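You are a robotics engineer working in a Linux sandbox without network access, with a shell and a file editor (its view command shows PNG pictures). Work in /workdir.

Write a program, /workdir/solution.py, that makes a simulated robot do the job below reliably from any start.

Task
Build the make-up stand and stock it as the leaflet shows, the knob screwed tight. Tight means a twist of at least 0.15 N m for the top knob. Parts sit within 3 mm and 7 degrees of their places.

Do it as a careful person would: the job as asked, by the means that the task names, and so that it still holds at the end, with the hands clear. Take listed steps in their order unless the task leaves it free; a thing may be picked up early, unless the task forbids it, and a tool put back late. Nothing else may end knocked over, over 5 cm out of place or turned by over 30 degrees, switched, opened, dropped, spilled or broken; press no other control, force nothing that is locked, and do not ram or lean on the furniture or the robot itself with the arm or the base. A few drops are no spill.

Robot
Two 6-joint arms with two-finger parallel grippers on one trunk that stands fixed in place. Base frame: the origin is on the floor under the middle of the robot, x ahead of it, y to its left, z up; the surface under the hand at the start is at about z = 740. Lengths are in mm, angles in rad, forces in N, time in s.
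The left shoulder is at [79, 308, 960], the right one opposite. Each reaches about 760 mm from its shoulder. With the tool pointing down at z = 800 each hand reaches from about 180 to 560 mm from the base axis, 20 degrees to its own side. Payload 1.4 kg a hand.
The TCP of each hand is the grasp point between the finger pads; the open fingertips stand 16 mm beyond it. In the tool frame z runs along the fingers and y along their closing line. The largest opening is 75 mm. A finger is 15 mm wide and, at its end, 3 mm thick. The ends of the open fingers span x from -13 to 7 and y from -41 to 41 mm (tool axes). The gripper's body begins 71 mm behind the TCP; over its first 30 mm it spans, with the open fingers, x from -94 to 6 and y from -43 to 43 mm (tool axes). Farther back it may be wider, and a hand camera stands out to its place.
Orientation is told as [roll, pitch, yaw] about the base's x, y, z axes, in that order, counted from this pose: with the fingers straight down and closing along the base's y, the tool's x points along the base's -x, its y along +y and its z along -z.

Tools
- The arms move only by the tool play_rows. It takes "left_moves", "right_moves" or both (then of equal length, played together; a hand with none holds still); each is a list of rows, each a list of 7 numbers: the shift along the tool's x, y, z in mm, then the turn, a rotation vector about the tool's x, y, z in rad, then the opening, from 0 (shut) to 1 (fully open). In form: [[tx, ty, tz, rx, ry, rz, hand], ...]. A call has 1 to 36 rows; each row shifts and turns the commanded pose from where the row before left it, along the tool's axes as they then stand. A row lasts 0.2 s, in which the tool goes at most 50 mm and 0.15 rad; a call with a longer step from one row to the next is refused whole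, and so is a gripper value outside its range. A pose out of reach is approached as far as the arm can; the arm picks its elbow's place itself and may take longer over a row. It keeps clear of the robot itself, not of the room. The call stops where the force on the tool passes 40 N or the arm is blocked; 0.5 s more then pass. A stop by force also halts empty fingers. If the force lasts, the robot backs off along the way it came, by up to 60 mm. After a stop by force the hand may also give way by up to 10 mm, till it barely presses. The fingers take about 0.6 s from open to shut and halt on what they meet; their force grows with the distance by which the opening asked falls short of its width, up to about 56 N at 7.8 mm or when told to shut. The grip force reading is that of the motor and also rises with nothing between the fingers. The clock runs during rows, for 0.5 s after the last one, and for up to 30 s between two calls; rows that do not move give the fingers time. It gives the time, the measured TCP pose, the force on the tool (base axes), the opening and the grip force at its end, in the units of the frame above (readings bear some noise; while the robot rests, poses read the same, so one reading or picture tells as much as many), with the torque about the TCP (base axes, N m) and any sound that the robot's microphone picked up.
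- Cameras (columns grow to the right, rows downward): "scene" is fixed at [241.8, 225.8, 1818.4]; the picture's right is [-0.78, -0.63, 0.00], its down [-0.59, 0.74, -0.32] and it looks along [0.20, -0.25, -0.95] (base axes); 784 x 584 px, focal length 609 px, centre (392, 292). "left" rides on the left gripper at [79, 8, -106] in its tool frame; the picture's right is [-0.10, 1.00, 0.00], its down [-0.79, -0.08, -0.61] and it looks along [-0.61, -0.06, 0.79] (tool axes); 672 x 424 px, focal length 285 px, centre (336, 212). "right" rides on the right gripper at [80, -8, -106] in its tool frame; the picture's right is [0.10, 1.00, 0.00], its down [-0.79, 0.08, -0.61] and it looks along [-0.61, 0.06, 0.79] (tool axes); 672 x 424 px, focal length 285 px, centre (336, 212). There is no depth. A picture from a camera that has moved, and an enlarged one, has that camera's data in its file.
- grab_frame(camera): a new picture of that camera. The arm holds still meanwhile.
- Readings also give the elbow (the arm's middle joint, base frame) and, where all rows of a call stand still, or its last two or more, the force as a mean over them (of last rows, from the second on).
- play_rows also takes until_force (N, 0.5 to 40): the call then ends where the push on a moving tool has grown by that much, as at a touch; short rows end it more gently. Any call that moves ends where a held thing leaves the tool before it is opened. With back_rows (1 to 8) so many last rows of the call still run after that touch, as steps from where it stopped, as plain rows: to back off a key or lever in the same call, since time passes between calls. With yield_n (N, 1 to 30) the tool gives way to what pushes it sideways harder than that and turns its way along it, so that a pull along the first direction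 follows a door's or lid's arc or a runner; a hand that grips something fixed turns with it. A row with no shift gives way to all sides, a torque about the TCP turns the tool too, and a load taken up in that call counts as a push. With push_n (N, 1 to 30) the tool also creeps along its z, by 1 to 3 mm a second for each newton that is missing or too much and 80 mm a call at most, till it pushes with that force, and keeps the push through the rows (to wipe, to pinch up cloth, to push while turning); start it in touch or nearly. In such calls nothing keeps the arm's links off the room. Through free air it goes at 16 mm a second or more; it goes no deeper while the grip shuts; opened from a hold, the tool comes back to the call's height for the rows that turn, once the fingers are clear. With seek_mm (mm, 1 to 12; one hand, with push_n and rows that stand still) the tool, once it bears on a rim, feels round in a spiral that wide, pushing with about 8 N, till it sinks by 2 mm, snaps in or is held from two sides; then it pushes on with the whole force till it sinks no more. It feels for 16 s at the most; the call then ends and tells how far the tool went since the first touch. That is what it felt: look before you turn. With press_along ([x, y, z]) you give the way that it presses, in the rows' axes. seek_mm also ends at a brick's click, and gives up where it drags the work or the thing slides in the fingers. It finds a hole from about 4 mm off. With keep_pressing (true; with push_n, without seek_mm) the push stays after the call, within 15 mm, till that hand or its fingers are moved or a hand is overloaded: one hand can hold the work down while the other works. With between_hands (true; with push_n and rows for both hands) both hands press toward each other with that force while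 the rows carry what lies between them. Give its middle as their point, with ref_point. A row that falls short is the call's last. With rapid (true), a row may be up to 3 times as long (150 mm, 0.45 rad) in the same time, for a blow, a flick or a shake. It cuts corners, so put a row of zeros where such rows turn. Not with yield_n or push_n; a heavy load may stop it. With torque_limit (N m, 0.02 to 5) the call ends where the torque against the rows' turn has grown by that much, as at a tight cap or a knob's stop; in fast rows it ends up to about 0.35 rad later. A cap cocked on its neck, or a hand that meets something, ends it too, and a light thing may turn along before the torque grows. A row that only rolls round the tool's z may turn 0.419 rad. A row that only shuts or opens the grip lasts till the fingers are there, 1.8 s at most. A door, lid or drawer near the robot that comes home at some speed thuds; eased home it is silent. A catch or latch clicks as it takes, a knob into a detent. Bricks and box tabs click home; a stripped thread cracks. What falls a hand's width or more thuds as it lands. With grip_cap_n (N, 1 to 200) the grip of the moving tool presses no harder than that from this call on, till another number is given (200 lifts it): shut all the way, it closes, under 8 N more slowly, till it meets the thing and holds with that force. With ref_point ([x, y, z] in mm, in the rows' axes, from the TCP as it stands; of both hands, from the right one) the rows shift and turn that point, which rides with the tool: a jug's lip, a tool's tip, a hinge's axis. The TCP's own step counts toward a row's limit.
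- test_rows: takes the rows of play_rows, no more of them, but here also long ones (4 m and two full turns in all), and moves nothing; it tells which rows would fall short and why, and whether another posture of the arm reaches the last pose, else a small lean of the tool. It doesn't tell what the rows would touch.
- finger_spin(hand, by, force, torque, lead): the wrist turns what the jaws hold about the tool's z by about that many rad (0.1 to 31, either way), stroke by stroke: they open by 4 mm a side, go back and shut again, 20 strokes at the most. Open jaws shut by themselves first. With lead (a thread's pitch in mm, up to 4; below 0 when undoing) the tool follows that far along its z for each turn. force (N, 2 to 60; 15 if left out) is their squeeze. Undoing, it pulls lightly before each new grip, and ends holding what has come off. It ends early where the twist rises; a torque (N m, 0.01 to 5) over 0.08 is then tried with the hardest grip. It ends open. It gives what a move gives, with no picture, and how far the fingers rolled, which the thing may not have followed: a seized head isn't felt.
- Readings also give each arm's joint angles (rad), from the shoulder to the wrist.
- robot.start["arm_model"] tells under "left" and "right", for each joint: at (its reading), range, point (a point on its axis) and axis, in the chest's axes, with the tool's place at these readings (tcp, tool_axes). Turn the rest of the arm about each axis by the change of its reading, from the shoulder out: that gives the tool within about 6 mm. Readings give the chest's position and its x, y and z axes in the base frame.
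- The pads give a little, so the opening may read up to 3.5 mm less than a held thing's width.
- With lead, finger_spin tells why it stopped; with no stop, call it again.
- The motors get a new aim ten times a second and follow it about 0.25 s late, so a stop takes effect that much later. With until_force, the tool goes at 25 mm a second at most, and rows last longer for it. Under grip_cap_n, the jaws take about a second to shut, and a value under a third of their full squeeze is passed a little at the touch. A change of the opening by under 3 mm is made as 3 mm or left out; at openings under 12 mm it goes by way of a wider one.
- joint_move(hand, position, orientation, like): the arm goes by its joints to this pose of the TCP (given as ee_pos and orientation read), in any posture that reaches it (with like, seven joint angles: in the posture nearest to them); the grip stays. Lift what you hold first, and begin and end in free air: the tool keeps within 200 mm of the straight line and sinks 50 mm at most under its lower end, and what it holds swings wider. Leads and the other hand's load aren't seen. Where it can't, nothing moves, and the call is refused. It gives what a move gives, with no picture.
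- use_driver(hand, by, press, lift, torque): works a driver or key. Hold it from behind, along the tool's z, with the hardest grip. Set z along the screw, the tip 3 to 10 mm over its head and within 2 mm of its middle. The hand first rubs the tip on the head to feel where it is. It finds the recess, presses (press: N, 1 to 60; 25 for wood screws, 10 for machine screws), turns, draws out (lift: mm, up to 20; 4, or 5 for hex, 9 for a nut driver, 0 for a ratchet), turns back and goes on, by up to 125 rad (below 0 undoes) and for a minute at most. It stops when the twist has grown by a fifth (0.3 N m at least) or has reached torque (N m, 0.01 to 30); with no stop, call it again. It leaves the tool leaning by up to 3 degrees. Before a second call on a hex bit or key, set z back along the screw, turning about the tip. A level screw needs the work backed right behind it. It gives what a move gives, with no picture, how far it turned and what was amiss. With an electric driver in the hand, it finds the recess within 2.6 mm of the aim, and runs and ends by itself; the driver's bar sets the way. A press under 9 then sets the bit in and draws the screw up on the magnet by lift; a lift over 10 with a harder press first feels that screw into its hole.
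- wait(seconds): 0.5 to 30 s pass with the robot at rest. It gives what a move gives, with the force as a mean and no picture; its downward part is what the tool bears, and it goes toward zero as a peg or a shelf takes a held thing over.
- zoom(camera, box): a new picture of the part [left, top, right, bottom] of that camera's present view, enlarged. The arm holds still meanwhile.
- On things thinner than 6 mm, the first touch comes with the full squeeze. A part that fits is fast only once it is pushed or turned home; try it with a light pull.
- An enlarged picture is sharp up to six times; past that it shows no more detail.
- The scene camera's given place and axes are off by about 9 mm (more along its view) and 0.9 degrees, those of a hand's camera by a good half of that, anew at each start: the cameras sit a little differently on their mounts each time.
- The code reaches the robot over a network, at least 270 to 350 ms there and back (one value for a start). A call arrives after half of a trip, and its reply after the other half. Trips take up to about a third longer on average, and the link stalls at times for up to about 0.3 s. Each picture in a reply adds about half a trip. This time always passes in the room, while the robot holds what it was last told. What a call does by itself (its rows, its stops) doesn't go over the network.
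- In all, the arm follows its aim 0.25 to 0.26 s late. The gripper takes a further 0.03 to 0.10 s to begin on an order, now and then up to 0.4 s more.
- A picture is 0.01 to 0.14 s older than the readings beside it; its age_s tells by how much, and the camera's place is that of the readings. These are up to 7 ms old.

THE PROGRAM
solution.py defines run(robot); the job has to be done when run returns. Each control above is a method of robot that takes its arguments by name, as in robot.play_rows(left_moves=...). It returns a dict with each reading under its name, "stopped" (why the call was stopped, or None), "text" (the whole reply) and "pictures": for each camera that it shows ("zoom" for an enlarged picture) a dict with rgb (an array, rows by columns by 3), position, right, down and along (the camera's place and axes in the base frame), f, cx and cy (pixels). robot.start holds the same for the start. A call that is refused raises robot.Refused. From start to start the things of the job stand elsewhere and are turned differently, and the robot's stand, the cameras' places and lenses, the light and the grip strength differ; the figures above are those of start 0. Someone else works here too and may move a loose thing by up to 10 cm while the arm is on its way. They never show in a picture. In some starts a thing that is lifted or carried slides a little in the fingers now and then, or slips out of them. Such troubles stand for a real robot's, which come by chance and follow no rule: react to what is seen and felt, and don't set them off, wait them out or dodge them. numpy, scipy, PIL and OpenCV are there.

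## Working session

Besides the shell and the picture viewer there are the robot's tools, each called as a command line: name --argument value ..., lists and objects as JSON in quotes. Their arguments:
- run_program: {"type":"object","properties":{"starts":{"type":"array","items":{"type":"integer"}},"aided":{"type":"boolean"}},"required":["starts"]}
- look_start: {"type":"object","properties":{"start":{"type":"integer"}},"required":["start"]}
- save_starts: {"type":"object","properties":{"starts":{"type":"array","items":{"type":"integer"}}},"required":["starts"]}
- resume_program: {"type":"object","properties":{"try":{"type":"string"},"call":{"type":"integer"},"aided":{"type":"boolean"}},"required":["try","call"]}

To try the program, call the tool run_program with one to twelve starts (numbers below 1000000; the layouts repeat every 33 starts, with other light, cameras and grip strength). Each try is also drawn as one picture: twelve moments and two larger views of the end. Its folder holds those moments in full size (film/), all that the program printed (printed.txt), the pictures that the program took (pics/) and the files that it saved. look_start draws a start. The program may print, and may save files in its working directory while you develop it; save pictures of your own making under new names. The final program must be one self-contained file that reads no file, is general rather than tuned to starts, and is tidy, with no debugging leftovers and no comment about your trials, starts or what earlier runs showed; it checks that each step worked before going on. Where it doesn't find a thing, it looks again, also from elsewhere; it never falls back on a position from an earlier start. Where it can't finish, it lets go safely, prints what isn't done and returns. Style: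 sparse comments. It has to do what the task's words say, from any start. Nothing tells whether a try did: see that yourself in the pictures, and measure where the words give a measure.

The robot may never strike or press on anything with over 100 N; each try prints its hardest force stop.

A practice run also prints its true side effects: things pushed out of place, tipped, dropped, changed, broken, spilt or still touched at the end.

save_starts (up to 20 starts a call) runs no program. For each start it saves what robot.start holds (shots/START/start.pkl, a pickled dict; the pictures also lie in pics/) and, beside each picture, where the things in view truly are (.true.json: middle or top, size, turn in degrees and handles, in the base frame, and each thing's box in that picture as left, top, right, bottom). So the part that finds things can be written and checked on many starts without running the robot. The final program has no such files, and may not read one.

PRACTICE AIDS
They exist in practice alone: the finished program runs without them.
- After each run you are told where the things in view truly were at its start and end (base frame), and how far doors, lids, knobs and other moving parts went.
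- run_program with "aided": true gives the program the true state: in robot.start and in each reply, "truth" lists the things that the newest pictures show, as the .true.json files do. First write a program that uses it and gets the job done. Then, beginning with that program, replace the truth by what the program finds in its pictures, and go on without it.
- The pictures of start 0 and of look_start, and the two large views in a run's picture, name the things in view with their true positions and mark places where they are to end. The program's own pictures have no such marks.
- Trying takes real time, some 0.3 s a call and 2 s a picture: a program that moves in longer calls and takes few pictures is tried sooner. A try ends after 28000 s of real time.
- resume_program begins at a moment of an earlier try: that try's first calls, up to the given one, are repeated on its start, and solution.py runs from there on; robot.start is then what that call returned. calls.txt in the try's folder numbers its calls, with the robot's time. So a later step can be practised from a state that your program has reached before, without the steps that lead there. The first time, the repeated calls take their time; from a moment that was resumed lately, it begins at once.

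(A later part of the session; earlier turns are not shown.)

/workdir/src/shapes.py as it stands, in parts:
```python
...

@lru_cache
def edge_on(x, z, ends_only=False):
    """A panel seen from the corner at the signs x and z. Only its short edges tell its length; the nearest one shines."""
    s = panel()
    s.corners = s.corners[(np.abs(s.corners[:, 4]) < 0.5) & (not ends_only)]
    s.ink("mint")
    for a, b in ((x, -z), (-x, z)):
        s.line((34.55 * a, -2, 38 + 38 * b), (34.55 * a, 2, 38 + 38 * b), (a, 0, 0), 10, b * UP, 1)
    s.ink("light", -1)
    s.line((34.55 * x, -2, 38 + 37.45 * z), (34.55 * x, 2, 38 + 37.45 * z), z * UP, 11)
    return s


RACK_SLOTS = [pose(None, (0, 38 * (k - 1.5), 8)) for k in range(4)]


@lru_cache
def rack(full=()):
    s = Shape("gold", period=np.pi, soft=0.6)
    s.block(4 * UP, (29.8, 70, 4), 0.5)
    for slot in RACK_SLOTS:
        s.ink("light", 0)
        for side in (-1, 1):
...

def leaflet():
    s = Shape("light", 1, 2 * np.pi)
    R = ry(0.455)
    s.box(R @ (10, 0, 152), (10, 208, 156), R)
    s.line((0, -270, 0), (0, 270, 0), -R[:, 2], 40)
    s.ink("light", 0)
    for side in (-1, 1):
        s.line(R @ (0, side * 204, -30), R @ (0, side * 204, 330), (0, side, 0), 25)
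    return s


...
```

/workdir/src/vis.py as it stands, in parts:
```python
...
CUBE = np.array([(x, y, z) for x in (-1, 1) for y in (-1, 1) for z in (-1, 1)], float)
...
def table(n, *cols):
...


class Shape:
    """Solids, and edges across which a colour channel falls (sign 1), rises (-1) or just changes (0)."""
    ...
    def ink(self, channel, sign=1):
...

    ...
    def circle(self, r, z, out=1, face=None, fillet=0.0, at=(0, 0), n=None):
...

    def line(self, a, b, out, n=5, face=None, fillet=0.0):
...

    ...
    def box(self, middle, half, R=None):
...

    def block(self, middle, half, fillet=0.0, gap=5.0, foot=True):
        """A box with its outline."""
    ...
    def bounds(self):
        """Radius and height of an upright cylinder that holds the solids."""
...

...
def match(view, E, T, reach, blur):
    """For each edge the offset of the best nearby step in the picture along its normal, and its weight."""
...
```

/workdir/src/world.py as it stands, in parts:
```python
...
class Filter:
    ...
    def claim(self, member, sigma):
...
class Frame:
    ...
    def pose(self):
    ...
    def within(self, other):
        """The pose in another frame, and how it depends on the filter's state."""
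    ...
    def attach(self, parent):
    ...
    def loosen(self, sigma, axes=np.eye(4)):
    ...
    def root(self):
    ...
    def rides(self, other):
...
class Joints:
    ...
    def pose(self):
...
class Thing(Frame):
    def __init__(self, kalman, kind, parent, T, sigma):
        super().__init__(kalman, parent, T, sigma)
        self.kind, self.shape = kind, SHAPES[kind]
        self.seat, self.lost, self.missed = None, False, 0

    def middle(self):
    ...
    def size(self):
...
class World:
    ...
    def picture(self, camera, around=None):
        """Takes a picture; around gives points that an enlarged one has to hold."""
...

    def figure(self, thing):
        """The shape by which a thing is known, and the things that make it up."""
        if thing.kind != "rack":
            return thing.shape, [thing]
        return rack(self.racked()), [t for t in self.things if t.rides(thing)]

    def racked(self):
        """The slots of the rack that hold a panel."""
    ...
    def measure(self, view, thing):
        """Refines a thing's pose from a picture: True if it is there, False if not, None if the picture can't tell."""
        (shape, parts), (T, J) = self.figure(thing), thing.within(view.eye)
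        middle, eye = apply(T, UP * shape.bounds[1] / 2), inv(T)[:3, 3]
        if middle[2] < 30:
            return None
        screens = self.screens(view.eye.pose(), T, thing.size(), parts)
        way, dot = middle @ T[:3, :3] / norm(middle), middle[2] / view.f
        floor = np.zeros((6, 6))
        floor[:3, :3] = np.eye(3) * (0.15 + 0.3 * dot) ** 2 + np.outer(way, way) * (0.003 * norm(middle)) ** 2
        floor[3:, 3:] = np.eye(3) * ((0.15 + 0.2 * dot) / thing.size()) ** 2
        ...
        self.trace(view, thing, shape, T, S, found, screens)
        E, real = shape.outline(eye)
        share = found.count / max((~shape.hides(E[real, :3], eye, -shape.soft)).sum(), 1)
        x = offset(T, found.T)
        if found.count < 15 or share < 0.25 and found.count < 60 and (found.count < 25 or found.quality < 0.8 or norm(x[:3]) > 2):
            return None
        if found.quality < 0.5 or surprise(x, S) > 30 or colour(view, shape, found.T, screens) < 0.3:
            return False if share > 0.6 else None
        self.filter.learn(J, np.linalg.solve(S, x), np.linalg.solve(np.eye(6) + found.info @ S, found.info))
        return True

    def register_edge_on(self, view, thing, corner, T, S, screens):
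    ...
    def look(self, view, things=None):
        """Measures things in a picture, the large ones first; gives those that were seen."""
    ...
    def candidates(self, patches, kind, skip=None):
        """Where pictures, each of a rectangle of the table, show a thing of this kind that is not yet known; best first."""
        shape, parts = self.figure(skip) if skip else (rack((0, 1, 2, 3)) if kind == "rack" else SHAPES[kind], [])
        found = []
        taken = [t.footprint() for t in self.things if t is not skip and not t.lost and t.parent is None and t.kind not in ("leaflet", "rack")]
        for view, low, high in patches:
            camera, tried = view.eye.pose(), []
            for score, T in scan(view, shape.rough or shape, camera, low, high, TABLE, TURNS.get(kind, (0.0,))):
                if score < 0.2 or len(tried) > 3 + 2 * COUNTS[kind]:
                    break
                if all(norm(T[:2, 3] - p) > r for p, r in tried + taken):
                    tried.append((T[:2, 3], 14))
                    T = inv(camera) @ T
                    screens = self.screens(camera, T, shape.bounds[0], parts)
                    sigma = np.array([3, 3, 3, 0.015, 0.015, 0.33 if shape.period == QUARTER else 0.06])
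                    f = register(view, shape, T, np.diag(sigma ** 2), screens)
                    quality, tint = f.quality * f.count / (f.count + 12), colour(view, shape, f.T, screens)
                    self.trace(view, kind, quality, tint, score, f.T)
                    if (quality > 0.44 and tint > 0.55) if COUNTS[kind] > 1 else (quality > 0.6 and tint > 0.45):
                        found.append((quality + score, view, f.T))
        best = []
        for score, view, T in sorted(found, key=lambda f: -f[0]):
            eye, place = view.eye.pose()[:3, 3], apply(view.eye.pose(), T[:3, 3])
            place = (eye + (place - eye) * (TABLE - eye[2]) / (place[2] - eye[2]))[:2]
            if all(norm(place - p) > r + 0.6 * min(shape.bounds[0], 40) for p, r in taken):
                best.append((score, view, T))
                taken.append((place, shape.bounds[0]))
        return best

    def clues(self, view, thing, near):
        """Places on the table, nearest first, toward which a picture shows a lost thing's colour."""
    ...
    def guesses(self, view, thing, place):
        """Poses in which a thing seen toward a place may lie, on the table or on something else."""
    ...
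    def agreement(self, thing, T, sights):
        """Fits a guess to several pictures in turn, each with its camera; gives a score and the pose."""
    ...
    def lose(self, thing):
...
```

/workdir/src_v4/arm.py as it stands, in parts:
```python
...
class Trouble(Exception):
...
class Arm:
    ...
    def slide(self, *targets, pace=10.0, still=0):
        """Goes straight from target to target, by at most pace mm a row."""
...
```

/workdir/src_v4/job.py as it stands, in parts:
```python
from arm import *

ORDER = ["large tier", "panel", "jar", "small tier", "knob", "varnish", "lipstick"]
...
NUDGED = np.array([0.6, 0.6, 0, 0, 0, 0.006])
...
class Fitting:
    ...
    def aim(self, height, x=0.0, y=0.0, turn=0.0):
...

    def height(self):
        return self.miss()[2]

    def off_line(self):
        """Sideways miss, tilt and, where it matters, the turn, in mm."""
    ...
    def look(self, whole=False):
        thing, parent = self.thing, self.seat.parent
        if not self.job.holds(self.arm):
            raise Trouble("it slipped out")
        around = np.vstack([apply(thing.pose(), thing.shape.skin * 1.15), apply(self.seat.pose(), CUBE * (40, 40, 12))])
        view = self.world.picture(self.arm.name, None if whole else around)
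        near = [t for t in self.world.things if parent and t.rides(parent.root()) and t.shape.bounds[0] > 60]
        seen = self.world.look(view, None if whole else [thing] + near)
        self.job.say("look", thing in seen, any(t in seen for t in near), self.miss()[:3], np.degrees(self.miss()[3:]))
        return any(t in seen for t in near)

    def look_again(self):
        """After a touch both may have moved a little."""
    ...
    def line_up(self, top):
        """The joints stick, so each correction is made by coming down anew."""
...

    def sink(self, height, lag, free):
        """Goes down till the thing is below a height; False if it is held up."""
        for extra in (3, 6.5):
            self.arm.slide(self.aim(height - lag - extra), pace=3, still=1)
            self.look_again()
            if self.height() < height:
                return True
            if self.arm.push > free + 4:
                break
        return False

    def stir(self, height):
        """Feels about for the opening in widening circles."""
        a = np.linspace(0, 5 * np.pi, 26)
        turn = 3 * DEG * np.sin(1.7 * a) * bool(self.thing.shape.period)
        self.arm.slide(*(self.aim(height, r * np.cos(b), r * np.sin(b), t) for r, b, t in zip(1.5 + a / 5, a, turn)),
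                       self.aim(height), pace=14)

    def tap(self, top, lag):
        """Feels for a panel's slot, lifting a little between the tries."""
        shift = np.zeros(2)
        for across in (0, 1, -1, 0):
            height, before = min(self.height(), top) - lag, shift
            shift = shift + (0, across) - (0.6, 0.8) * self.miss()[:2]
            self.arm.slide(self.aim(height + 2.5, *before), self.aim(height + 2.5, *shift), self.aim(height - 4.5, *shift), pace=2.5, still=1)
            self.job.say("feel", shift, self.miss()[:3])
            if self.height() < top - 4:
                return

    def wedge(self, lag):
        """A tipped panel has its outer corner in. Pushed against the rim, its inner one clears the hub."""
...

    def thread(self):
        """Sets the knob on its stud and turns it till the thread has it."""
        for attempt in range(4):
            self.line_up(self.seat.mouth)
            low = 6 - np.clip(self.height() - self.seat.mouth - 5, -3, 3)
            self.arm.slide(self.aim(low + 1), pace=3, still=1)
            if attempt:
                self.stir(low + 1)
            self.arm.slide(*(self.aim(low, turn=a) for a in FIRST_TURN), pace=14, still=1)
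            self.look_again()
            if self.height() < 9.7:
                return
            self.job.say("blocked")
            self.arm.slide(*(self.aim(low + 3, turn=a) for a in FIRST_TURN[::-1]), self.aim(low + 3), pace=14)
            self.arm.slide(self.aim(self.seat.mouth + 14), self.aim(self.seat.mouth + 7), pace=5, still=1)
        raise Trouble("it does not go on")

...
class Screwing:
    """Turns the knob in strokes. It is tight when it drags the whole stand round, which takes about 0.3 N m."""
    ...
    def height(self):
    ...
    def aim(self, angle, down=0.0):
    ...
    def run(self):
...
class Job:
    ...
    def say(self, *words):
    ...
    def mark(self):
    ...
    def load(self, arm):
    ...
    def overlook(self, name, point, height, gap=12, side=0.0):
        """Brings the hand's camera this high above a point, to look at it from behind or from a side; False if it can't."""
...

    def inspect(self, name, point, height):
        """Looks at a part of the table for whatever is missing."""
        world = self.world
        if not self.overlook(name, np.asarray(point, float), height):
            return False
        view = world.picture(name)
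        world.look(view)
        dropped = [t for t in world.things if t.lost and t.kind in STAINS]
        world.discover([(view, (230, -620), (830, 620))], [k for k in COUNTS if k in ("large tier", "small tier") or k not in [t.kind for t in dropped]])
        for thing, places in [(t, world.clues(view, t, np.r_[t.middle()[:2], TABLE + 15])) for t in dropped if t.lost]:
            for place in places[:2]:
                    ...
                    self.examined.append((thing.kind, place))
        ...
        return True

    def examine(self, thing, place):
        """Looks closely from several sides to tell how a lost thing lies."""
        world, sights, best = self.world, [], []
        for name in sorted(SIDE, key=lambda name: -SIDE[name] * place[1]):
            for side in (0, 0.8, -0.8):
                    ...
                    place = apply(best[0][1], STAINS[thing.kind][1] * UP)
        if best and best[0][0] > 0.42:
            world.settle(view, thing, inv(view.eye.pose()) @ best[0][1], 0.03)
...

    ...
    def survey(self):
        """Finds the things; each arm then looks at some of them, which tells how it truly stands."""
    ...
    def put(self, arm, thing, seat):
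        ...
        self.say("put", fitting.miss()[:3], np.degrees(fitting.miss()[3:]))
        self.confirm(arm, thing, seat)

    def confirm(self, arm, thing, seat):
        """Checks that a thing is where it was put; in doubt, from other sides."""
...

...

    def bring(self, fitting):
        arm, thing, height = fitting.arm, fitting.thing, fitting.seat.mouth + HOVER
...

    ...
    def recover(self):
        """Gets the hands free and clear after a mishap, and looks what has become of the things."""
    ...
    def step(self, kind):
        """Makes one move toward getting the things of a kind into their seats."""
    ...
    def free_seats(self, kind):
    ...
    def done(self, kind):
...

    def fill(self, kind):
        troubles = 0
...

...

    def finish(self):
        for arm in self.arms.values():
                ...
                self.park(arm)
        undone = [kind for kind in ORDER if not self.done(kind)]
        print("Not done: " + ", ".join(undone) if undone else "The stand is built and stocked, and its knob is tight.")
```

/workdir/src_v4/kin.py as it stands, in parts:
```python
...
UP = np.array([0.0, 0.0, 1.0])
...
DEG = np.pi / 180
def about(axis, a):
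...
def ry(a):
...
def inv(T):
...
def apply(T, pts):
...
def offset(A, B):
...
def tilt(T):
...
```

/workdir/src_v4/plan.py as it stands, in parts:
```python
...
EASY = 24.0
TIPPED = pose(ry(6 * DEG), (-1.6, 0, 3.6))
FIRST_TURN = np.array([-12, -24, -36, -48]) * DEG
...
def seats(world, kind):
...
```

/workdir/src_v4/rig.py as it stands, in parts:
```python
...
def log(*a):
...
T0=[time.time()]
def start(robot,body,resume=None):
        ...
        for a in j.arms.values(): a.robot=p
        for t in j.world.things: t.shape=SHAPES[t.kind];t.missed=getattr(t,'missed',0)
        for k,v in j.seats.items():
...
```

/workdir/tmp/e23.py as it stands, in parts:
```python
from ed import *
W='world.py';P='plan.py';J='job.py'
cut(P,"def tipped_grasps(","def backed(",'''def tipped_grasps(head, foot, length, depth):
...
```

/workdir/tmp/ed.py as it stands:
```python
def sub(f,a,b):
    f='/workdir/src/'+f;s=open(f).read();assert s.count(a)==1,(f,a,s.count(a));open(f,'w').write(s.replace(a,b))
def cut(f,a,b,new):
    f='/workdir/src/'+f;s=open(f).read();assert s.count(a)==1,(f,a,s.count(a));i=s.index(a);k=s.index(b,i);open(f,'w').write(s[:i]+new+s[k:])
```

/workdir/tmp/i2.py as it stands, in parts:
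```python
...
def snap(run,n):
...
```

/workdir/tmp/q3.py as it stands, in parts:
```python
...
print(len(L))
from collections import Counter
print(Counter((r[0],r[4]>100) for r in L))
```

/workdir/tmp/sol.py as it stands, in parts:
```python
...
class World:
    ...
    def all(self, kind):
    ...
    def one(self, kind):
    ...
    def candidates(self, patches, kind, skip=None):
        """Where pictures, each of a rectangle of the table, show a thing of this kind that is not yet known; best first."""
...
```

```bash
cd /workdir; cp -r src src_v5; cat > tmp/e1.py <<'E'
from ed import *
cut('shapes.py','@lru_cache\ndef rack','def leaflet','''@lru_cache
def rack(full=(), ends=()):
    """With panels in the full slots. The given ends of the rails show against the table."""
    s = Shape("gold", period=np.pi, soft=0.6)
    s.block(4 * UP, (29.8, 70, 4), 0.5)
    for y in (slot[1, 3] + side * 6.1 for slot in RACK_SLOTS for side in (-1, 1)):
        s.box((0, y, 11), (30, 2.7, 11))
        s.ink("light")
        for out in (-1, 1):
            s.line((-30, y + 2.7 * out, 22), (30, y + 2.7 * out, 22), (0, out, 0), 6)
        s.ink("gold")
        for x in ends:
            s.line((30 * x, y - 2.7, 22), (30 * x, y + 2.7, 22), (x, 0, 0), 2, UP, 0.5)
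            for out in (-1, 1):
                s.line((30 * x, y + 2.7 * out, 14), (30 * x, y + 2.7 * out, 22), (x, 0, 0), 2, (0, out, 0), 0.5)
    s.ink("green")
    for k in full:
        s.block(RACK_SLOTS[k][:3, 3] + 38 * UP, (34.55, 2.4, 38), 1, foot=False)
    return s


''')
sub('world.py','''    def figure(self, thing):
        """The shape by which a thing is known, and the things that make it up."""
        if thing.kind != "rack":
            return thing.shape, [thing]
        return rack(self.racked()), [t for t in self.things if t.rides(thing)]
''','''    def figure(self, thing, view):
        """The shape by which a thing is known in a picture, and the things that make it up."""
        if thing.kind != "rack":
            return thing.shape, [thing]
        eye = inv(thing.pose()) @ view.eye.pose()[:, 3]
        return rack(self.racked(), tuple(x for x in (-1, 1) if x * eye[0] < 25)), [t for t in self.things if t.rides(thing)]
''')
sub('world.py','(shape, parts), (T, J) = self.figure(thing), thing.within(view.eye)','(shape, parts), (T, J), thing.sure = self.figure(thing, view), thing.within(view.eye), 0.0')
sub('world.py','self.figure(skip) if skip','self.figure(skip, patches[0][0]) if skip')
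sub('world.py','self.seat, self.lost, self.missed = None, False, 0','self.seat, self.lost, self.missed, self.sure = None, False, 0, 0.0')
sub('world.py','''found.info @ S, found.info))
        return True''','''found.info @ S, found.info))
        thing.sure = found.quality * (shape is thing.shape)
        return True''')
sub('plan.py','TIPPED = pose(ry(6 * DEG), (-1.6, 0, 3.6))','TIPPED = pose(ry(8 * DEG), (-2.0, 0, 4.8))')
sub('job.py','''    def height(self):
        return self.miss()[2]

    def off_line''','''    def height(self, x=0.0):
        miss = self.miss()
        return miss[2] - x * miss[4]

    def off_line''')
sub('job.py','''        near = [t for t''','''        if parent and parent.kind == "rack":
            parent.loosen(4 * NUDGED)
        near = [t for t''')
cut('job.py','    def sink(self','    def stir','''    def sink(self, height, lag, free, *shift, corner=0.0):
        """Goes down till the thing, or a corner of it, is below a height; False if it is held up."""
        for extra in (1, 3.5, 6.5) if self.thing.kind == "panel" else (3, 6.5):
            self.arm.slide(self.aim(height - lag - extra, *shift), pace=3, still=1)
            self.look_again()
            if self.height(corner) < height:
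                return True
            if self.arm.push > free + 4:
                break
        return False

''')
cut('job.py','    def tap(self','    def thread','''    def wedge(self, lag, free):
        """A tipped panel has its outer corner in. Pushed against the rim, its inner one clears the hub."""
        shift = np.zeros(2)
        for turn in np.array([0, 0, 1, -1]) * DEG:
            before, shift = shift, shift + (np.clip(4.5 - self.miss()[0], 1, 4.5), -0.5 * self.miss()[1])
            self.arm.slide(self.aim(10.5 - lag, *before), self.aim(10.5 - lag, *shift, turn), pace=2.5, still=1)
            self.job.say("wedge", shift, self.miss()[:3])
            if self.sink(4.5, lag, free, *shift, turn, corner=-34.5):
                return True
            if self.height() > self.seat.mouth - 3 or shift[0] > 10:
                break
        return False

    def enter(self, top):
        """A panel that is held up is tried a little to either side; other things feel about."""
        panel, bias = self.thing.kind == "panel", self.bias
        for attempt, side in enumerate((0, 0, 1.2, -1.2, 2.4, -2.4)):
            self.bias = pose(None, (0, side * panel, 0)) @ bias
            self.line_up(top)
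            lag, free, past = np.clip(self.height() - top - 5, -3, 3), self.arm.push, max(top - 5, 2)
            inside = self.sink(past, lag, free)
            if not inside and not panel and (attempt or self.thing.shape.period):
                self.job.say("blocked")
                self.stir(top - 4 - lag)
                self.look_again()
                inside = self.height() < past + 2.5 and self.sink(past, lag, free)
            self.bias = bias
            if inside and (not self.seat.tipped or self.wedge(lag, free)):
                return
            self.job.say("again")
            self.arm.slide(self.aim(top + 14), self.aim(top + 7), pace=5, still=1)
        raise Trouble("it does not go in")

''')
cut('job.py','    def confirm(self','    def bring','''    def confirm(self, name, thing, seat):
        """Checks that a thing is where it was put; in doubt, from other sides."""
        def there():
            return not thing.missed and (not seat.parent or self.claim(thing, seat))

        sides = [0.8, -0.8, 0.0] if seat.parent else []
        while sides and not (thing.sure > 0.68 and there()):
            if self.overlook(name, thing.middle(), 200, 75, sides.pop(0)):
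                view = self.world.picture(name, thing.root().middle() + CUBE * (thing.root().size() + 15))
                thing.seat = None
                thing.loosen((2, 1, 3, 0.02, 0.07, 0.02), pose(None, inv(thing.pose())[:3] @ (*thing.middle(), 1)))
                self.world.look(view, [t for t in self.world.things if t.rides(thing.root())])
                self.say("confirm", "%.2f" % thing.sure, offset(seat.pose(), thing.pose())[:3])
        if thing.missed:
            self.world.lose(thing)
        elif not there():
            thing.attach(None)

''')
sub('job.py','pose(None, inv(thing.pose())[:3] @ (*thing.middle(), 1)))','pose(None, thing.shape.bounds[1] / 2 * UP))')
sub('job.py','self.confirm(arm, thing, seat)','self.confirm(arm.name, thing, seat)')
E
PYTHONPATH=/workdir/tmp python tmp/e1.py; grep -n "def loosen" -A3 src/world.py; grep -n "def adjoint" -A8 src/kin.py;  grep -n "def offset" -A8 src/kin.py; grep -h "^  p.*" runs/033_start5/log.txt | sed -n '/p168 /,/p215 /p' | grep -o "^  p[0-9]* [a-z]* f[0-9]*\|pan:[^ ]*" | tr '\n' ' ' | sed 's/  p/\np/g' | head -50
```

```text
73:    def loosen(self, sigma, axes=np.eye(4)):
74-        A = adjoint(axes)
75-        self.filter.P[self.at, self.at] += A * np.square(sigma) @ A.T
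76-
70:def adjoint(T):
71-    """Turns a twist in T's own axes into the same motion in its parent's."""
72-    R = T[:3, :3]
73-    return np.block([[R, np.cross(T[:3, 3], R.T).T], [np.zeros((3, 3)), R]])
74-
75-
76-def raised(T, height):
77-    return pose(None, np.multiply.outer(height, UP)) @ T
78-
65:def offset(A, B):
66-    D = inv(A) @ B
67-    return np.concatenate([D[..., :3, 3], logm(D[..., :3, :3])], -1)
68-
69-
70-def adjoint(T):
71-    """Turns a twist in T's own axes into the same motion in its parent's."""
72-    R = T[:3, :3]
73-    return np.block([[R, np.cross(T[:3, 3], R.T).T], [np.zeros((3, 3)), R]])

p168 left f285 pan:0.61/59/s1/d1.5 pan:0.94/52/s1/d0.5 pan:0.88/41/s1/d0.4 
p169 scene f743 
p170 left f285 pan:0.95/44/s0/d0.4 
p171 left f753 
p172 left f649 
p173 left f285 pan:0.19/36/s0/d0.2 pan:0.95/37/s0/d0.3 
p174 left f619 
p175 left f678 
p176 left f285 pan:0.23/31/s0/d0.3 pan:0.73/37/s0/d0.1 
p177 scene f743 
p178 left f285 pan:0.15/39/s0/d0.3 pan:0.94/32/s1/d0.5 pan:0.60/25/s0/d0.2 pan:0.15/39/s0/d0.2 
p179 left f774 
p180 left f671 
p181 left f285 pan:0.07/30/s0/d0.1 pan:0.94/31/s0/d0.3 
p182 left f597 
p183 left f625 
p184 left f682 
p185 left f285 pan:0.16/37/s0/d0.1 pan:0.80/35/s1/d0.4 pan:0.38/16/s0/d0.0 
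p186 scene f743 
p187 left f285 pan:0.07/45/s0/d0.1 pan:0.85/34/s0/d0.1 pan:0.98/55/s5/d0.9 pan:0.09/46/s0/d0.1 
p188 left f430 
p189 left f285 pan:0.10/41/s0/d0.2 pan:0.75/32/s1/d0.3 pan:0.98/56/s4/d0.9 pan:0.53/19/s0/d0.2 pan:0.10/42/s0/d0.2 
p190 scene f743 
p191 left f285 
p192 left f777 
p193 left f669 
p194 left f285 pan:0.92/38/s1/d0.4 pan:0.85/41/s2/d0.7 
p195 left f596 
p196 left f580 
p197 left f585 
p198 left f678 
p199 left f285 pan:0.75/32/s1/d0.4 pan:1.00/32/s2/d0.7 
p200 scene f743 
p201 left f285 pan:0.12/43/s0/d0.1 pan:0.69/35/s0/d0.2 pan:1.00/44/s2/d0.6 pan:0.12/43/s0/d0.0 
p202 left f425 
p203 left f285 pan:0.12/48/s0/d0.0 pan:0.84/38/s1/d0.2 pan:0.93/40/s2/d0.8 pan:0.10/48/s0/d0.1 
p204 scene f743 
p205 left f285 
p206 left f738 
p207 left f625 
p208 left f285 pan:0.87/39/s1/d0.6 pan:0.42/40/s0/d0.3 pan:0.42/40/s0/d0.3 
p209 left f621 
p210 left f597 
p211 left f686 
p212 left f285 pan:1.00/31/s1/d0.4 pan:0.39/31/s0/d0.3 
p213 scene f743 
p214 right f285 pan:0.05/21/s0/d0.1 
p215 right f433 
```

```bash
cd /workdir/tmp; cat > q5.py <<'E'
from i2 import *
import glob,re
from collections import defaultdict
Q=defaultdict(list)
for d in sorted(glob.glob('../runs/03[23]_start*')):
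    out=[]
    for f in sorted(glob.glob(d+'/ck/*.pkl'),key=lambda f:int(f.split('/')[-1][:-4])):
        j,st=pickle.load(open(f,'rb'))
        m=[t.kind[:3]+str(t.missed) for t in j.world.things if t.seat and t.missed>0]
        if m: out.append(f.split('/')[-1][:-4]+':'+','.join(m)+('^' if j.world.one('small tier').seat else ''))
    print(d.split('/')[-1],' '.join(out)[:400])
    L=open(d+'/log.txt').read().split('\n')
    for i,l in enumerate(L):
        if ' MOVE ' in l: kind=l.split(' MOVE ')[1][:3]
        if re.match(r'## c\d+ t\d+ put',l):
            p=[x for x in L[i-3:i] if x.startswith('  p')]
            q=[float(x) for x in re.findall(kind+r':([\d.]+)',p[-1])] if p else []
            Q[kind].append(min(q) if q else 0)
for k,v in Q.items(): print(k,np.percentile(v,[0,5,10,25,50]).round(2).tolist())
E
OMP_NUM_THREADS=1 python q5.py
```

```text
032_start15 244:pan1 264:pan1 396:jar1^ 421:jar1^ 426:jar1^ 434:jar1^ 442:jar1^ 450:jar1^ 458:jar1^ 466:jar1^ 474:jar1^ 482:jar1^ 490:jar1^ 498:jar1^ 506:jar1^ 519:jar1^ 531:jar1^ 556:jar1^ 576:jar1^ 666:jar1^
032_start16 551:jar1^ 575:jar1^
032_start18 386:pan1,jar1 407:pan1,jar1
032_start47 523:jar1^ 546:jar1^ 565:jar1^ 586:jar1,jar1^ 613:jar1^
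033_start10 550:jar1^
033_start11 523:jar2^ 544:jar2^ 571:jar2^ 594:jar4^
033_start17 
033_start2 567:jar1^
033_start3 
033_start5 482:pan1 498:pan3 522:pan3 538:pan5,jar1 561:pan5,pan1,jar1 664:pan5 715:pan5 718:pan5 761:pan5 805:pan5 849:pan5 903:pan5 943:pan5
033_start7 663:jar1^ 685:jar1^ 705:jar1^ 733:jar1^
033_start9 534:jar1^ 556:jar1^
lar [0.85, 0.86, 0.86, 0.87, 0.89]
pan [0.0, 0.44, 0.67, 0.77, 0.9]
jar [0.55, 0.57, 0.58, 0.64, 0.8]
sma [0.88, 0.9, 0.92, 0.95, 0.97]
kno [0.83, 0.9, 0.96, 0.96, 0.98]
var [0.62, 0.68, 0.71, 0.73, 0.76]
lip [0.61, 0.65, 0.71, 0.78, 0.82]
```

```bash
cd /workdir; cat > tmp/e1.py <<'E'
from ed import *
cut('job.py','    def confirm(self','    def bring','''    def confirm(self, thing, seat):
        """Checks that a thing is where it was put; in doubt, from other sides."""
        def there():
            return not thing.missed and (not seat.parent or self.claim(thing, seat))

        if seat.parent and not (thing.sure > 0.62 and there()):
            for name in self.circle(thing, (0.8, -0.8, 0), 200):
                view = self.world.picture(name, thing.root().middle() + CUBE * (thing.root().size() + 15))
                thing.seat = None
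                thing.loosen((2, 1, 3, 0.02, 0.07, 0.02), pose(None, thing.shape.bounds[1] / 2 * UP))
                self.world.look(view, [t for t in self.world.things if t.rides(thing.root())])
                self.say("confirm", "%.2f" % thing.sure, offset(seat.pose(), thing.pose())[:3])
                if thing.sure > 0.62 and there():
                    break
        if thing.missed:
            self.world.lose(thing)
        elif not there():
            thing.attach(None)
            thing.seat = None

    def review(self):
        """Looks after things that are no longer seen in their seats, as long as they can be got at."""
        exposed = ("varnish", "lipstick") if self.done("small tier") else ("panel", "jar")
        for thing in self.world.things:
            if thing.kind in exposed and thing.seat and thing.missed > 1:
                self.say("review", thing.kind)
                self.confirm(thing, thing.seat)

''')
sub('job.py','self.confirm(arm.name, thing, seat)','self.confirm(thing, seat)')
sub('job.py','self.circle(thing, (0.8, -0.8, 0), 200)','self.circle(thing.middle(), (0.8, -0.8, 0))')
sub('job.py','''    def inspect(self''','''    def circle(self, point, sides):
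        """Brings a hand's camera to up to three sides of a point in turn, and yields the hand's name."""
        hands = sorted(SIDE, key=lambda name: (name not in self.busy, -SIDE[name] * point[1]))
        return islice((name for name in hands for side in sides
                       if any(self.overlook(name, point, height, 75, side) for height in (190, 250))), 3)

    def inspect(self''')
cut('job.py','''        for name in sorted(SIDE, key=lambda name: -SIDE[name] * place[1]):''','        if best and best[0][0] > 0.42','''        for name in self.circle(place, (0, 0.8, -0.8)):
            world.look(world.picture(name))
            view = world.picture(name, place + CUBE * (thing.size() + 12))
            for spot in world.clues(view, thing, place)[:1]:
                sights.insert(0, (view, view.eye.pose()))
                poses = [T for _, T in best[:5]] + world.guesses(view, thing, spot)
                best = sorted((world.agreement(thing, T, sights) for T in poses), key=lambda b: -b[0])
                self.say("examine", *("%.2f/%.0f" % (s, np.degrees(tilt(T))) for s, T in best[:8]))
            if not best or best[0][0] < 0.2:
                return
            place[:] = apply(best[0][1], STAINS[thing.kind][1] * UP)
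''')
sub('job.py','world, sights, best = self.world, [], []','world, sights, best, place = self.world, [], [], np.array(place)')
sub('job.py','from arm import *\n','from collections import Counter\nfrom itertools import islice\n\nfrom arm import *\n')
cut('job.py','    def fill(self','    def finish','''    def undone(self):
        return [kind for kind in ORDER if not self.done(kind)]

    def build(self):
        """Works on the first step of the leaflet that is not done, till all are."""
        tries, troubles = Counter(), Counter()
        if not self.seats:
            self.survey()
        while self.undone():
            kind = self.undone()[0]
            tries[kind] += 1
            if tries[kind] > 14 + 4 * len(self.seats[kind]):
                raise Trouble(f"{kind}: it does not stay in its seat")
            self.mark()
            try:
                if self.free_seats(kind):
                    self.step(kind)
                else:
                    Screwing(self).run()
                    self.tight = True
                self.review()
            except Exception as trouble:
                self.say("TROUBLE", trouble)
                self.recover()
                troubles[kind] += 3 if isinstance(trouble, DeadEnd) else 1
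                if troubles[kind] > 7:
                    raise Trouble(f"{kind}: {trouble}")

''')
sub('job.py','''        undone = [kind for kind in ORDER if not self.done(kind)]
        print("Not done: " + ", ".join(undone) if undone else''','''        print("Not done: " + ", ".join(self.undone()) if self.undone() else''')
sub('rig.py',"t.missed=getattr(t,'missed',0)","t.missed=getattr(t,'missed',0);t.sure=0.")
E
PYTHONPATH=/workdir/tmp python tmp/e1.py; cat tmp/build.py; cat tmp/h1.py
```

```text
"""Joins src/*.py into one self-contained file."""
import ast,re,sys
SRC='/workdir/src/'
out=sys.argv[1] if len(sys.argv)>1 else '/workdir/solution.py'
HEAD='''"""Builds the make-up stand, screws its knob tight and stocks it."""
from collections import namedtuple
from contextlib import suppress
from copy import copy
from functools import cached_property, lru_cache
from itertools import permutations

import cv2
import numpy as np
from scipy.spatial.transform import Rotation as Rot
'''
TITLES={'kin':'Poses and the arms\' kinematics','vis':'Fitting shapes to pictures','shapes':'The things and the gripper',
        'world':'Keeping track of everything','plan':'Grasps and ways','arm':'Moving an arm','job':'The job'}
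TAIL='''def run(robot):
    job = Job(robot)
    try:
        job.build()
    except Exception as trouble:
        print("Gave up:", trouble)
        job.free_hands()
    job.finish()
'''
DEBUG=('say','mark','trace')
def strip(text):
    tree=ast.parse(text);lines=text.split('\n');drop=set()
    for n in ast.walk(tree):
        kill=False
        if isinstance(n,(ast.Import,ast.ImportFrom)): kill=True
        if isinstance(n,ast.FunctionDef) and n.name in DEBUG:
            kill=True;drop.add(n.end_lineno)
        if isinstance(n,ast.Expr) and isinstance(n.value,ast.Call) and isinstance(n.value.func,ast.Attribute) and n.value.func.attr in DEBUG: kill=True
        if kill: drop|=set(range(n.lineno-1,n.end_lineno))
    return '\n'.join(l for i,l in enumerate(lines) if i not in drop).strip('\n')
parts=[HEAD.rstrip('\n')]
for m,t in TITLES.items():
    parts.append('# ---- '+t+' ----\n\n'+strip(open(SRC+m+'.py').read()))
parts.append(TAIL)
text='\n\n\n'.join(parts)
tree=ast.parse(text)
open(out,'w').write(text)
names=[n.name for n in ast.walk(tree) if isinstance(n,(ast.FunctionDef,ast.ClassDef))]+[t.id for n in tree.body if isinstance(n,ast.Assign) for t in n.targets if isinstance(t,ast.Name)]
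for n in sorted(set(names)):
    if not n.startswith('__') and n!='run' and len(re.findall(r'\b'+n+r'\b',text))<2: print('unused',n)
top=[n.name for n in tree.body if isinstance(n,(ast.FunctionDef,ast.ClassDef))]+[t.id for n in tree.body if isinstance(n,ast.Assign) for t in n.targets if isinstance(t,ast.Name)]
print('dups',[n for n in set(top) if top.count(n)>1])
L=text.split('\n');print(len(L),'lines; long:',[i+1 for i,l in enumerate(L) if len(l)>135])
import sys;sys.path.insert(0,'/workdir/src');sys.path.insert(0,'/workdir/tmp')
from plan import *
import os,pickle,json,time
np.set_printoptions(precision=1,suppress=True,linewidth=170)
class R: pass
def load(s):
    r=R();r.start=pickle.load(open(f'../shots/{s}/start.pkl','rb'));w=World(r)
    for k,T in pickle.load(open(f'lay{s}.pkl','rb')): w.things.append(Thing(w.filter,k,None,T,np.zeros(6)))
    r=w.one('rack')
    for t in w.all('panel'): t.parent,t.T=r,inv(r.T)@t.T
    return w
if __name__=='__main__':
  for s in map(int,sys.argv[1:]):
    w=load(s);p=Planner(w);p.mark_ground();t=time.time();o=[]
    for kind in('large tier','panel','jar','small tier','knob','varnish','lipstick')[:int(os.environ.get('K',7))]:
        free=seats(w,kind);todo=w.all(kind);oo=[]
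        while todo:
            m=p.next_move(todo,free) if len(oo)<12 else None
            if m and not any(m.seat is f for f in free):
                W=m.thing.T;m.thing.T=m.seat.T
                oo.append(f"S[{m.hand[0]}{(m.seat.T-W)[:2,3].round()}{np.degrees(wrap(heading(m.seat.T)-heading(W))):.0f}]" if m.thing.kind=='base' else f"R[{m.hand[0]}{np.degrees(np.pi-tilt(m.grasp.T)):.0f}]");continue
            if m:
                th,seat=m.thing,m.seat
                oo.append(f"{m.hand[0]}{np.degrees(np.pi-tilt(m.grasp.T)):.0f}{'e' if m.grasp.width>60 else ''}:{m.score:.0f}")
            else:
                th,seat=todo[0],free[0];oo.append('X' if p.options([th]) else 'P')
            th.reset(seat.parent,seat.T,np.zeros(6));th.seat=seat;todo.remove(th);free=[f for f in free if f is not seat]
        o.append(' '.join(oo))
    print(s,'%.0fs'%(time.time()-t),' | '.join(o))
```

```bash
cd /workdir; cat > tmp/e1.py <<'E'
from ed import *
sub('job.py','''                    self.tight = True
                self.review()
''','''                    self.tight = True
''')
sub('job.py','''                    raise Trouble(f"{kind}: {trouble}")
''','''                    raise Trouble(f"{kind}: {trouble}")
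            with suppress(Trouble):
                self.review()
''')
E
PYTHONPATH=/workdir/tmp python tmp/e1.py; sed -i 's/^from collections import namedtuple$/from collections import Counter, namedtuple/; s/^from itertools import permutations$/from itertools import islice, permutations/' tmp/build.py; cd tmp; sed 's#/workdir/src#/workdir/src_v5#' h1.py > h1old.py; (OMP_NUM_THREADS=1 K=2 python h1.py 0 2 3 4 5 6 7 8 9 10 11 13 15 17 18 19 > a.txt 2>&1 &  OMP_NUM_THREADS=1 K=2 python h1old.py 0 2 3 4 5 6 7 8 9 10 11 13 15 17 18 19 > b.txt 2>&1; wait); cat a.txt; echo; cat b.txt
```

```text
0 7s l15:36 | l22:31 l22:32 S[l[-21.   1.]0] l28:29 l40:17
2 5s r40:34 | l40:27 l34:31 S[r[-19. 138.]0] l34:28 l34:29
3 6s l25:35 | l28:29 l28:32 S[l[0. 0.]-90] l28:30 R[l33] S[l[0. 0.]-90] l28:32
4 9s r33:34 | l28:29 S[r[-33.  73.]45] l15:31 R[l25] S[l[0. 0.]90] l22:31 R[l25] S[l[0. 0.]90] l22:31
5 5s l25:35 | l50:26 l34:28 l34:29 l22:32
6 5s l15:36 | l15:30 l15:31 l15:31 l15:32
7 5s l15:35 | l34:27 l22:30 l22:32 R[l25] l34:28
8 6s l15:36 | l22:31 l0:32 l15:32 l22:32
9 7s l25:36 | l22:31 l22:32 S[l[-26.  52.]0] l28:29 l22:31
10 6s l15:36 | l28:30 l22:32 R[l33] l22:31 R[l25] l0:31
11 6s l25:35 | l22:31 l22:32 S[r[-40.  58.]0] l22:30 l22:32
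13 5s l15:36 | l22:31 l22:32 l15:33 l15:33
15 5s l15:35 | l28:31 l22:31 l22:32 R[l25] l22:32
17 5s l25:36 | l34:29 l28:29 l15:31 l22:32
18 6s l25:35 | l22:27 l40:24 l28:31 R[l25] S[l[0. 0.]-75] l22:32
19 5s l25:35 | l28:30 l28:30 l22:31 l22:32

0 5s l15:36 | l34:27 l34:28 l50:24 l22:32
2 5s r40:34 | l40:27 l34:31 S[r[-19. 138.]0] l28:28 l28:29
3 6s l25:35 | l28:29 l28:32 S[l[0. 0.]-90] l28:30 R[l33] S[l[0. 0.]-90] l28:32
4 8s r33:34 | l28:29 S[r[-33.  73.]45] l15:31 R[l25] S[l[0. 0.]90] l22:31 R[l25] S[l[0. 0.]90] l22:31
5 5s l25:35 | l50:26 l34:29 l28:30 l22:32
6 5s l15:36 | l15:31 l22:31 l15:32 l15:32
7 5s l15:35 | l34:28 l22:30 l22:32 R[l25] l28:29
8 6s l15:36 | l22:31 l0:32 l22:32 l15:32
9 5s l25:36 | l34:25 l22:31 l34:24 l22:32
10 6s l15:36 | l28:30 l22:32 R[l33] l22:31 R[l25] l0:31
11 7s l25:35 | l22:31 l22:32 S[r[-40.  58.]0] l22:31 l15:32
13 5s l15:36 | l22:31 l22:32 l15:33 l15:33
15 6s l15:35 | l28:31 l22:32 l22:32 R[l25] l22:32
17 5s l25:36 | l28:29 l28:30 l15:31 l22:32
18 4s l25:35 | l22:27 l34:27 l22:33 R[l25] l34:25
19 5s l25:35 | l28:30 l28:30 l22:31 l22:32
```

```bash
cd /workdir; cat > tmp/e1.py <<'E'
from ed import *
sub('plan.py','TIPPED = pose(ry(8 * DEG), (-2.0, 0, 4.8))','TIPPED = pose(ry(7 * DEG), (-1.9, 0, 4.2))')
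sub('job.py','self.aim(10.5 - lag, *before), self.aim(10.5 - lag, *shift, turn)','self.aim(11 - lag, *before), self.aim(11 - lag, *shift, turn)')
sub('job.py','self.sink(4.5, lag, free','self.sink(5.3, lag, free')
E
PYTHONPATH=/workdir/tmp python tmp/e1.py; cd tmp; cat > q6.py <<'E'
from i2 import *
# smoke test of measure / relocate / candidates with the new figure()
for run,n in (('033_start5',65),('033_start5',72),('033_start3',77),('033_start5',5),('033_start5',173),('033_start5',178),('033_start5',187)):
    w,v=snap(run,n);rec=[]
    w.trace=lambda view,thing,*a: rec.append((thing.kind[:3],round(a[3].quality,2),a[3].count) if not isinstance(thing,str) else None)
    if w.all('rack'):
        r=w.one('rack');T0=r.pose();r.loosen(4*NUDGED)
        if n>100:
            for t in w.all('panel'):
                if t.seat: t.seat=None;t.loosen((2, 1, 3, 0.02, 0.07, 0.02), pose(None, 38*UP))
        w.look(v);print(n,offset(T0,r.pose())[:3],[x for x in rec if x and x[0] in('rac','pan')],[(t.T[2,3].round(1),round(t.sure,2)) for t in w.all('panel')] if n>100 else '')
        if n==65: print(len(w.candidates([(v,r.pose()[:2,3]-130,r.pose()[:2,3]+130)],'rack',r)))
E
OMP_NUM_THREADS=1 python q6.py; cd ..; python tmp/build.py tmp/sol.py; python -m pyflakes tmp/sol.py 2>&1 | head; cat solution.py
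```

```text
65 [ 0.3  4.7 -0. ] [('rac', np.float64(0.94), 68), ('pan', np.float64(1.0), 50), ('pan', 0.0, 0), ('pan', 0.0, 0), ('pan', 0.0, 0)] 
1
72 [0.3 5.  0. ] [('rac', np.float64(0.89), 66), ('pan', np.float64(1.0), 50), ('pan', 0.0, 0), ('pan', 0.0, 0), ('pan', 0.0, 0)] 
77 [ 0.6  5.8 -0. ] [('rac', np.float64(0.64), 53), ('pan', np.float64(1.0), 36), ('pan', 0.0, 0), ('pan', 0.0, 0), ('pan', 0.0, 0)] 
173 [ 1.  -0.2 -0. ] [('rac', np.float64(0.81), 178), ('pan', np.float64(0.26), 38), ('pan', np.float64(0.69), 13), ('pan', 0.0, 0), ('pan', np.float64(0.95), 37)] [(np.float64(4.1), 0.0), (np.float64(4.5), 0.0), (np.float64(4.5), 0.0), (np.float64(4.4), np.float64(0.95))]
178 [ 0.4 -1.5 -0. ] [('rac', np.float64(0.76), 167), ('pan', np.float64(0.29), 42), ('pan', np.float64(0.94), 32), ('pan', 0.0, 0), ('pan', np.float64(0.62), 24), ('pan', np.float64(0.29), 42), ('pan', np.float64(0.76), 49)] [(np.float64(12.6), np.float64(0.76)), (np.float64(5.6), np.float64(0.94)), (np.float64(4.5), 0.0), (np.float64(3.9), np.float64(0.62))]
187 [-0. -0.  0.] [('pan', np.float64(0.15), 47), ('pan', np.float64(1.0), 49), ('pan', np.float64(0.98), 55), ('pan', 0.0, 0), ('pan', np.float64(0.17), 47), ('pan', np.float64(0.96), 53)] [(np.float64(13.0), np.float64(0.96)), (np.float64(4.1), np.float64(0.0)), (np.float64(4.2), np.float64(0.98)), (np.float64(4.4), 0.0)]
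dups []
2459 lines; long: [218, 572, 1169, 1232, 1318, 1583, 1617, 1643, 1653, 1706, 1769, 1999, 2135, 2166]
python3.13: No module named pyflakes
import sys;sys.path.insert(0,'/workdir/src')
from rig import *
def body(j):
    j.build();j.finish()
def run(robot): start(robot,body)
```

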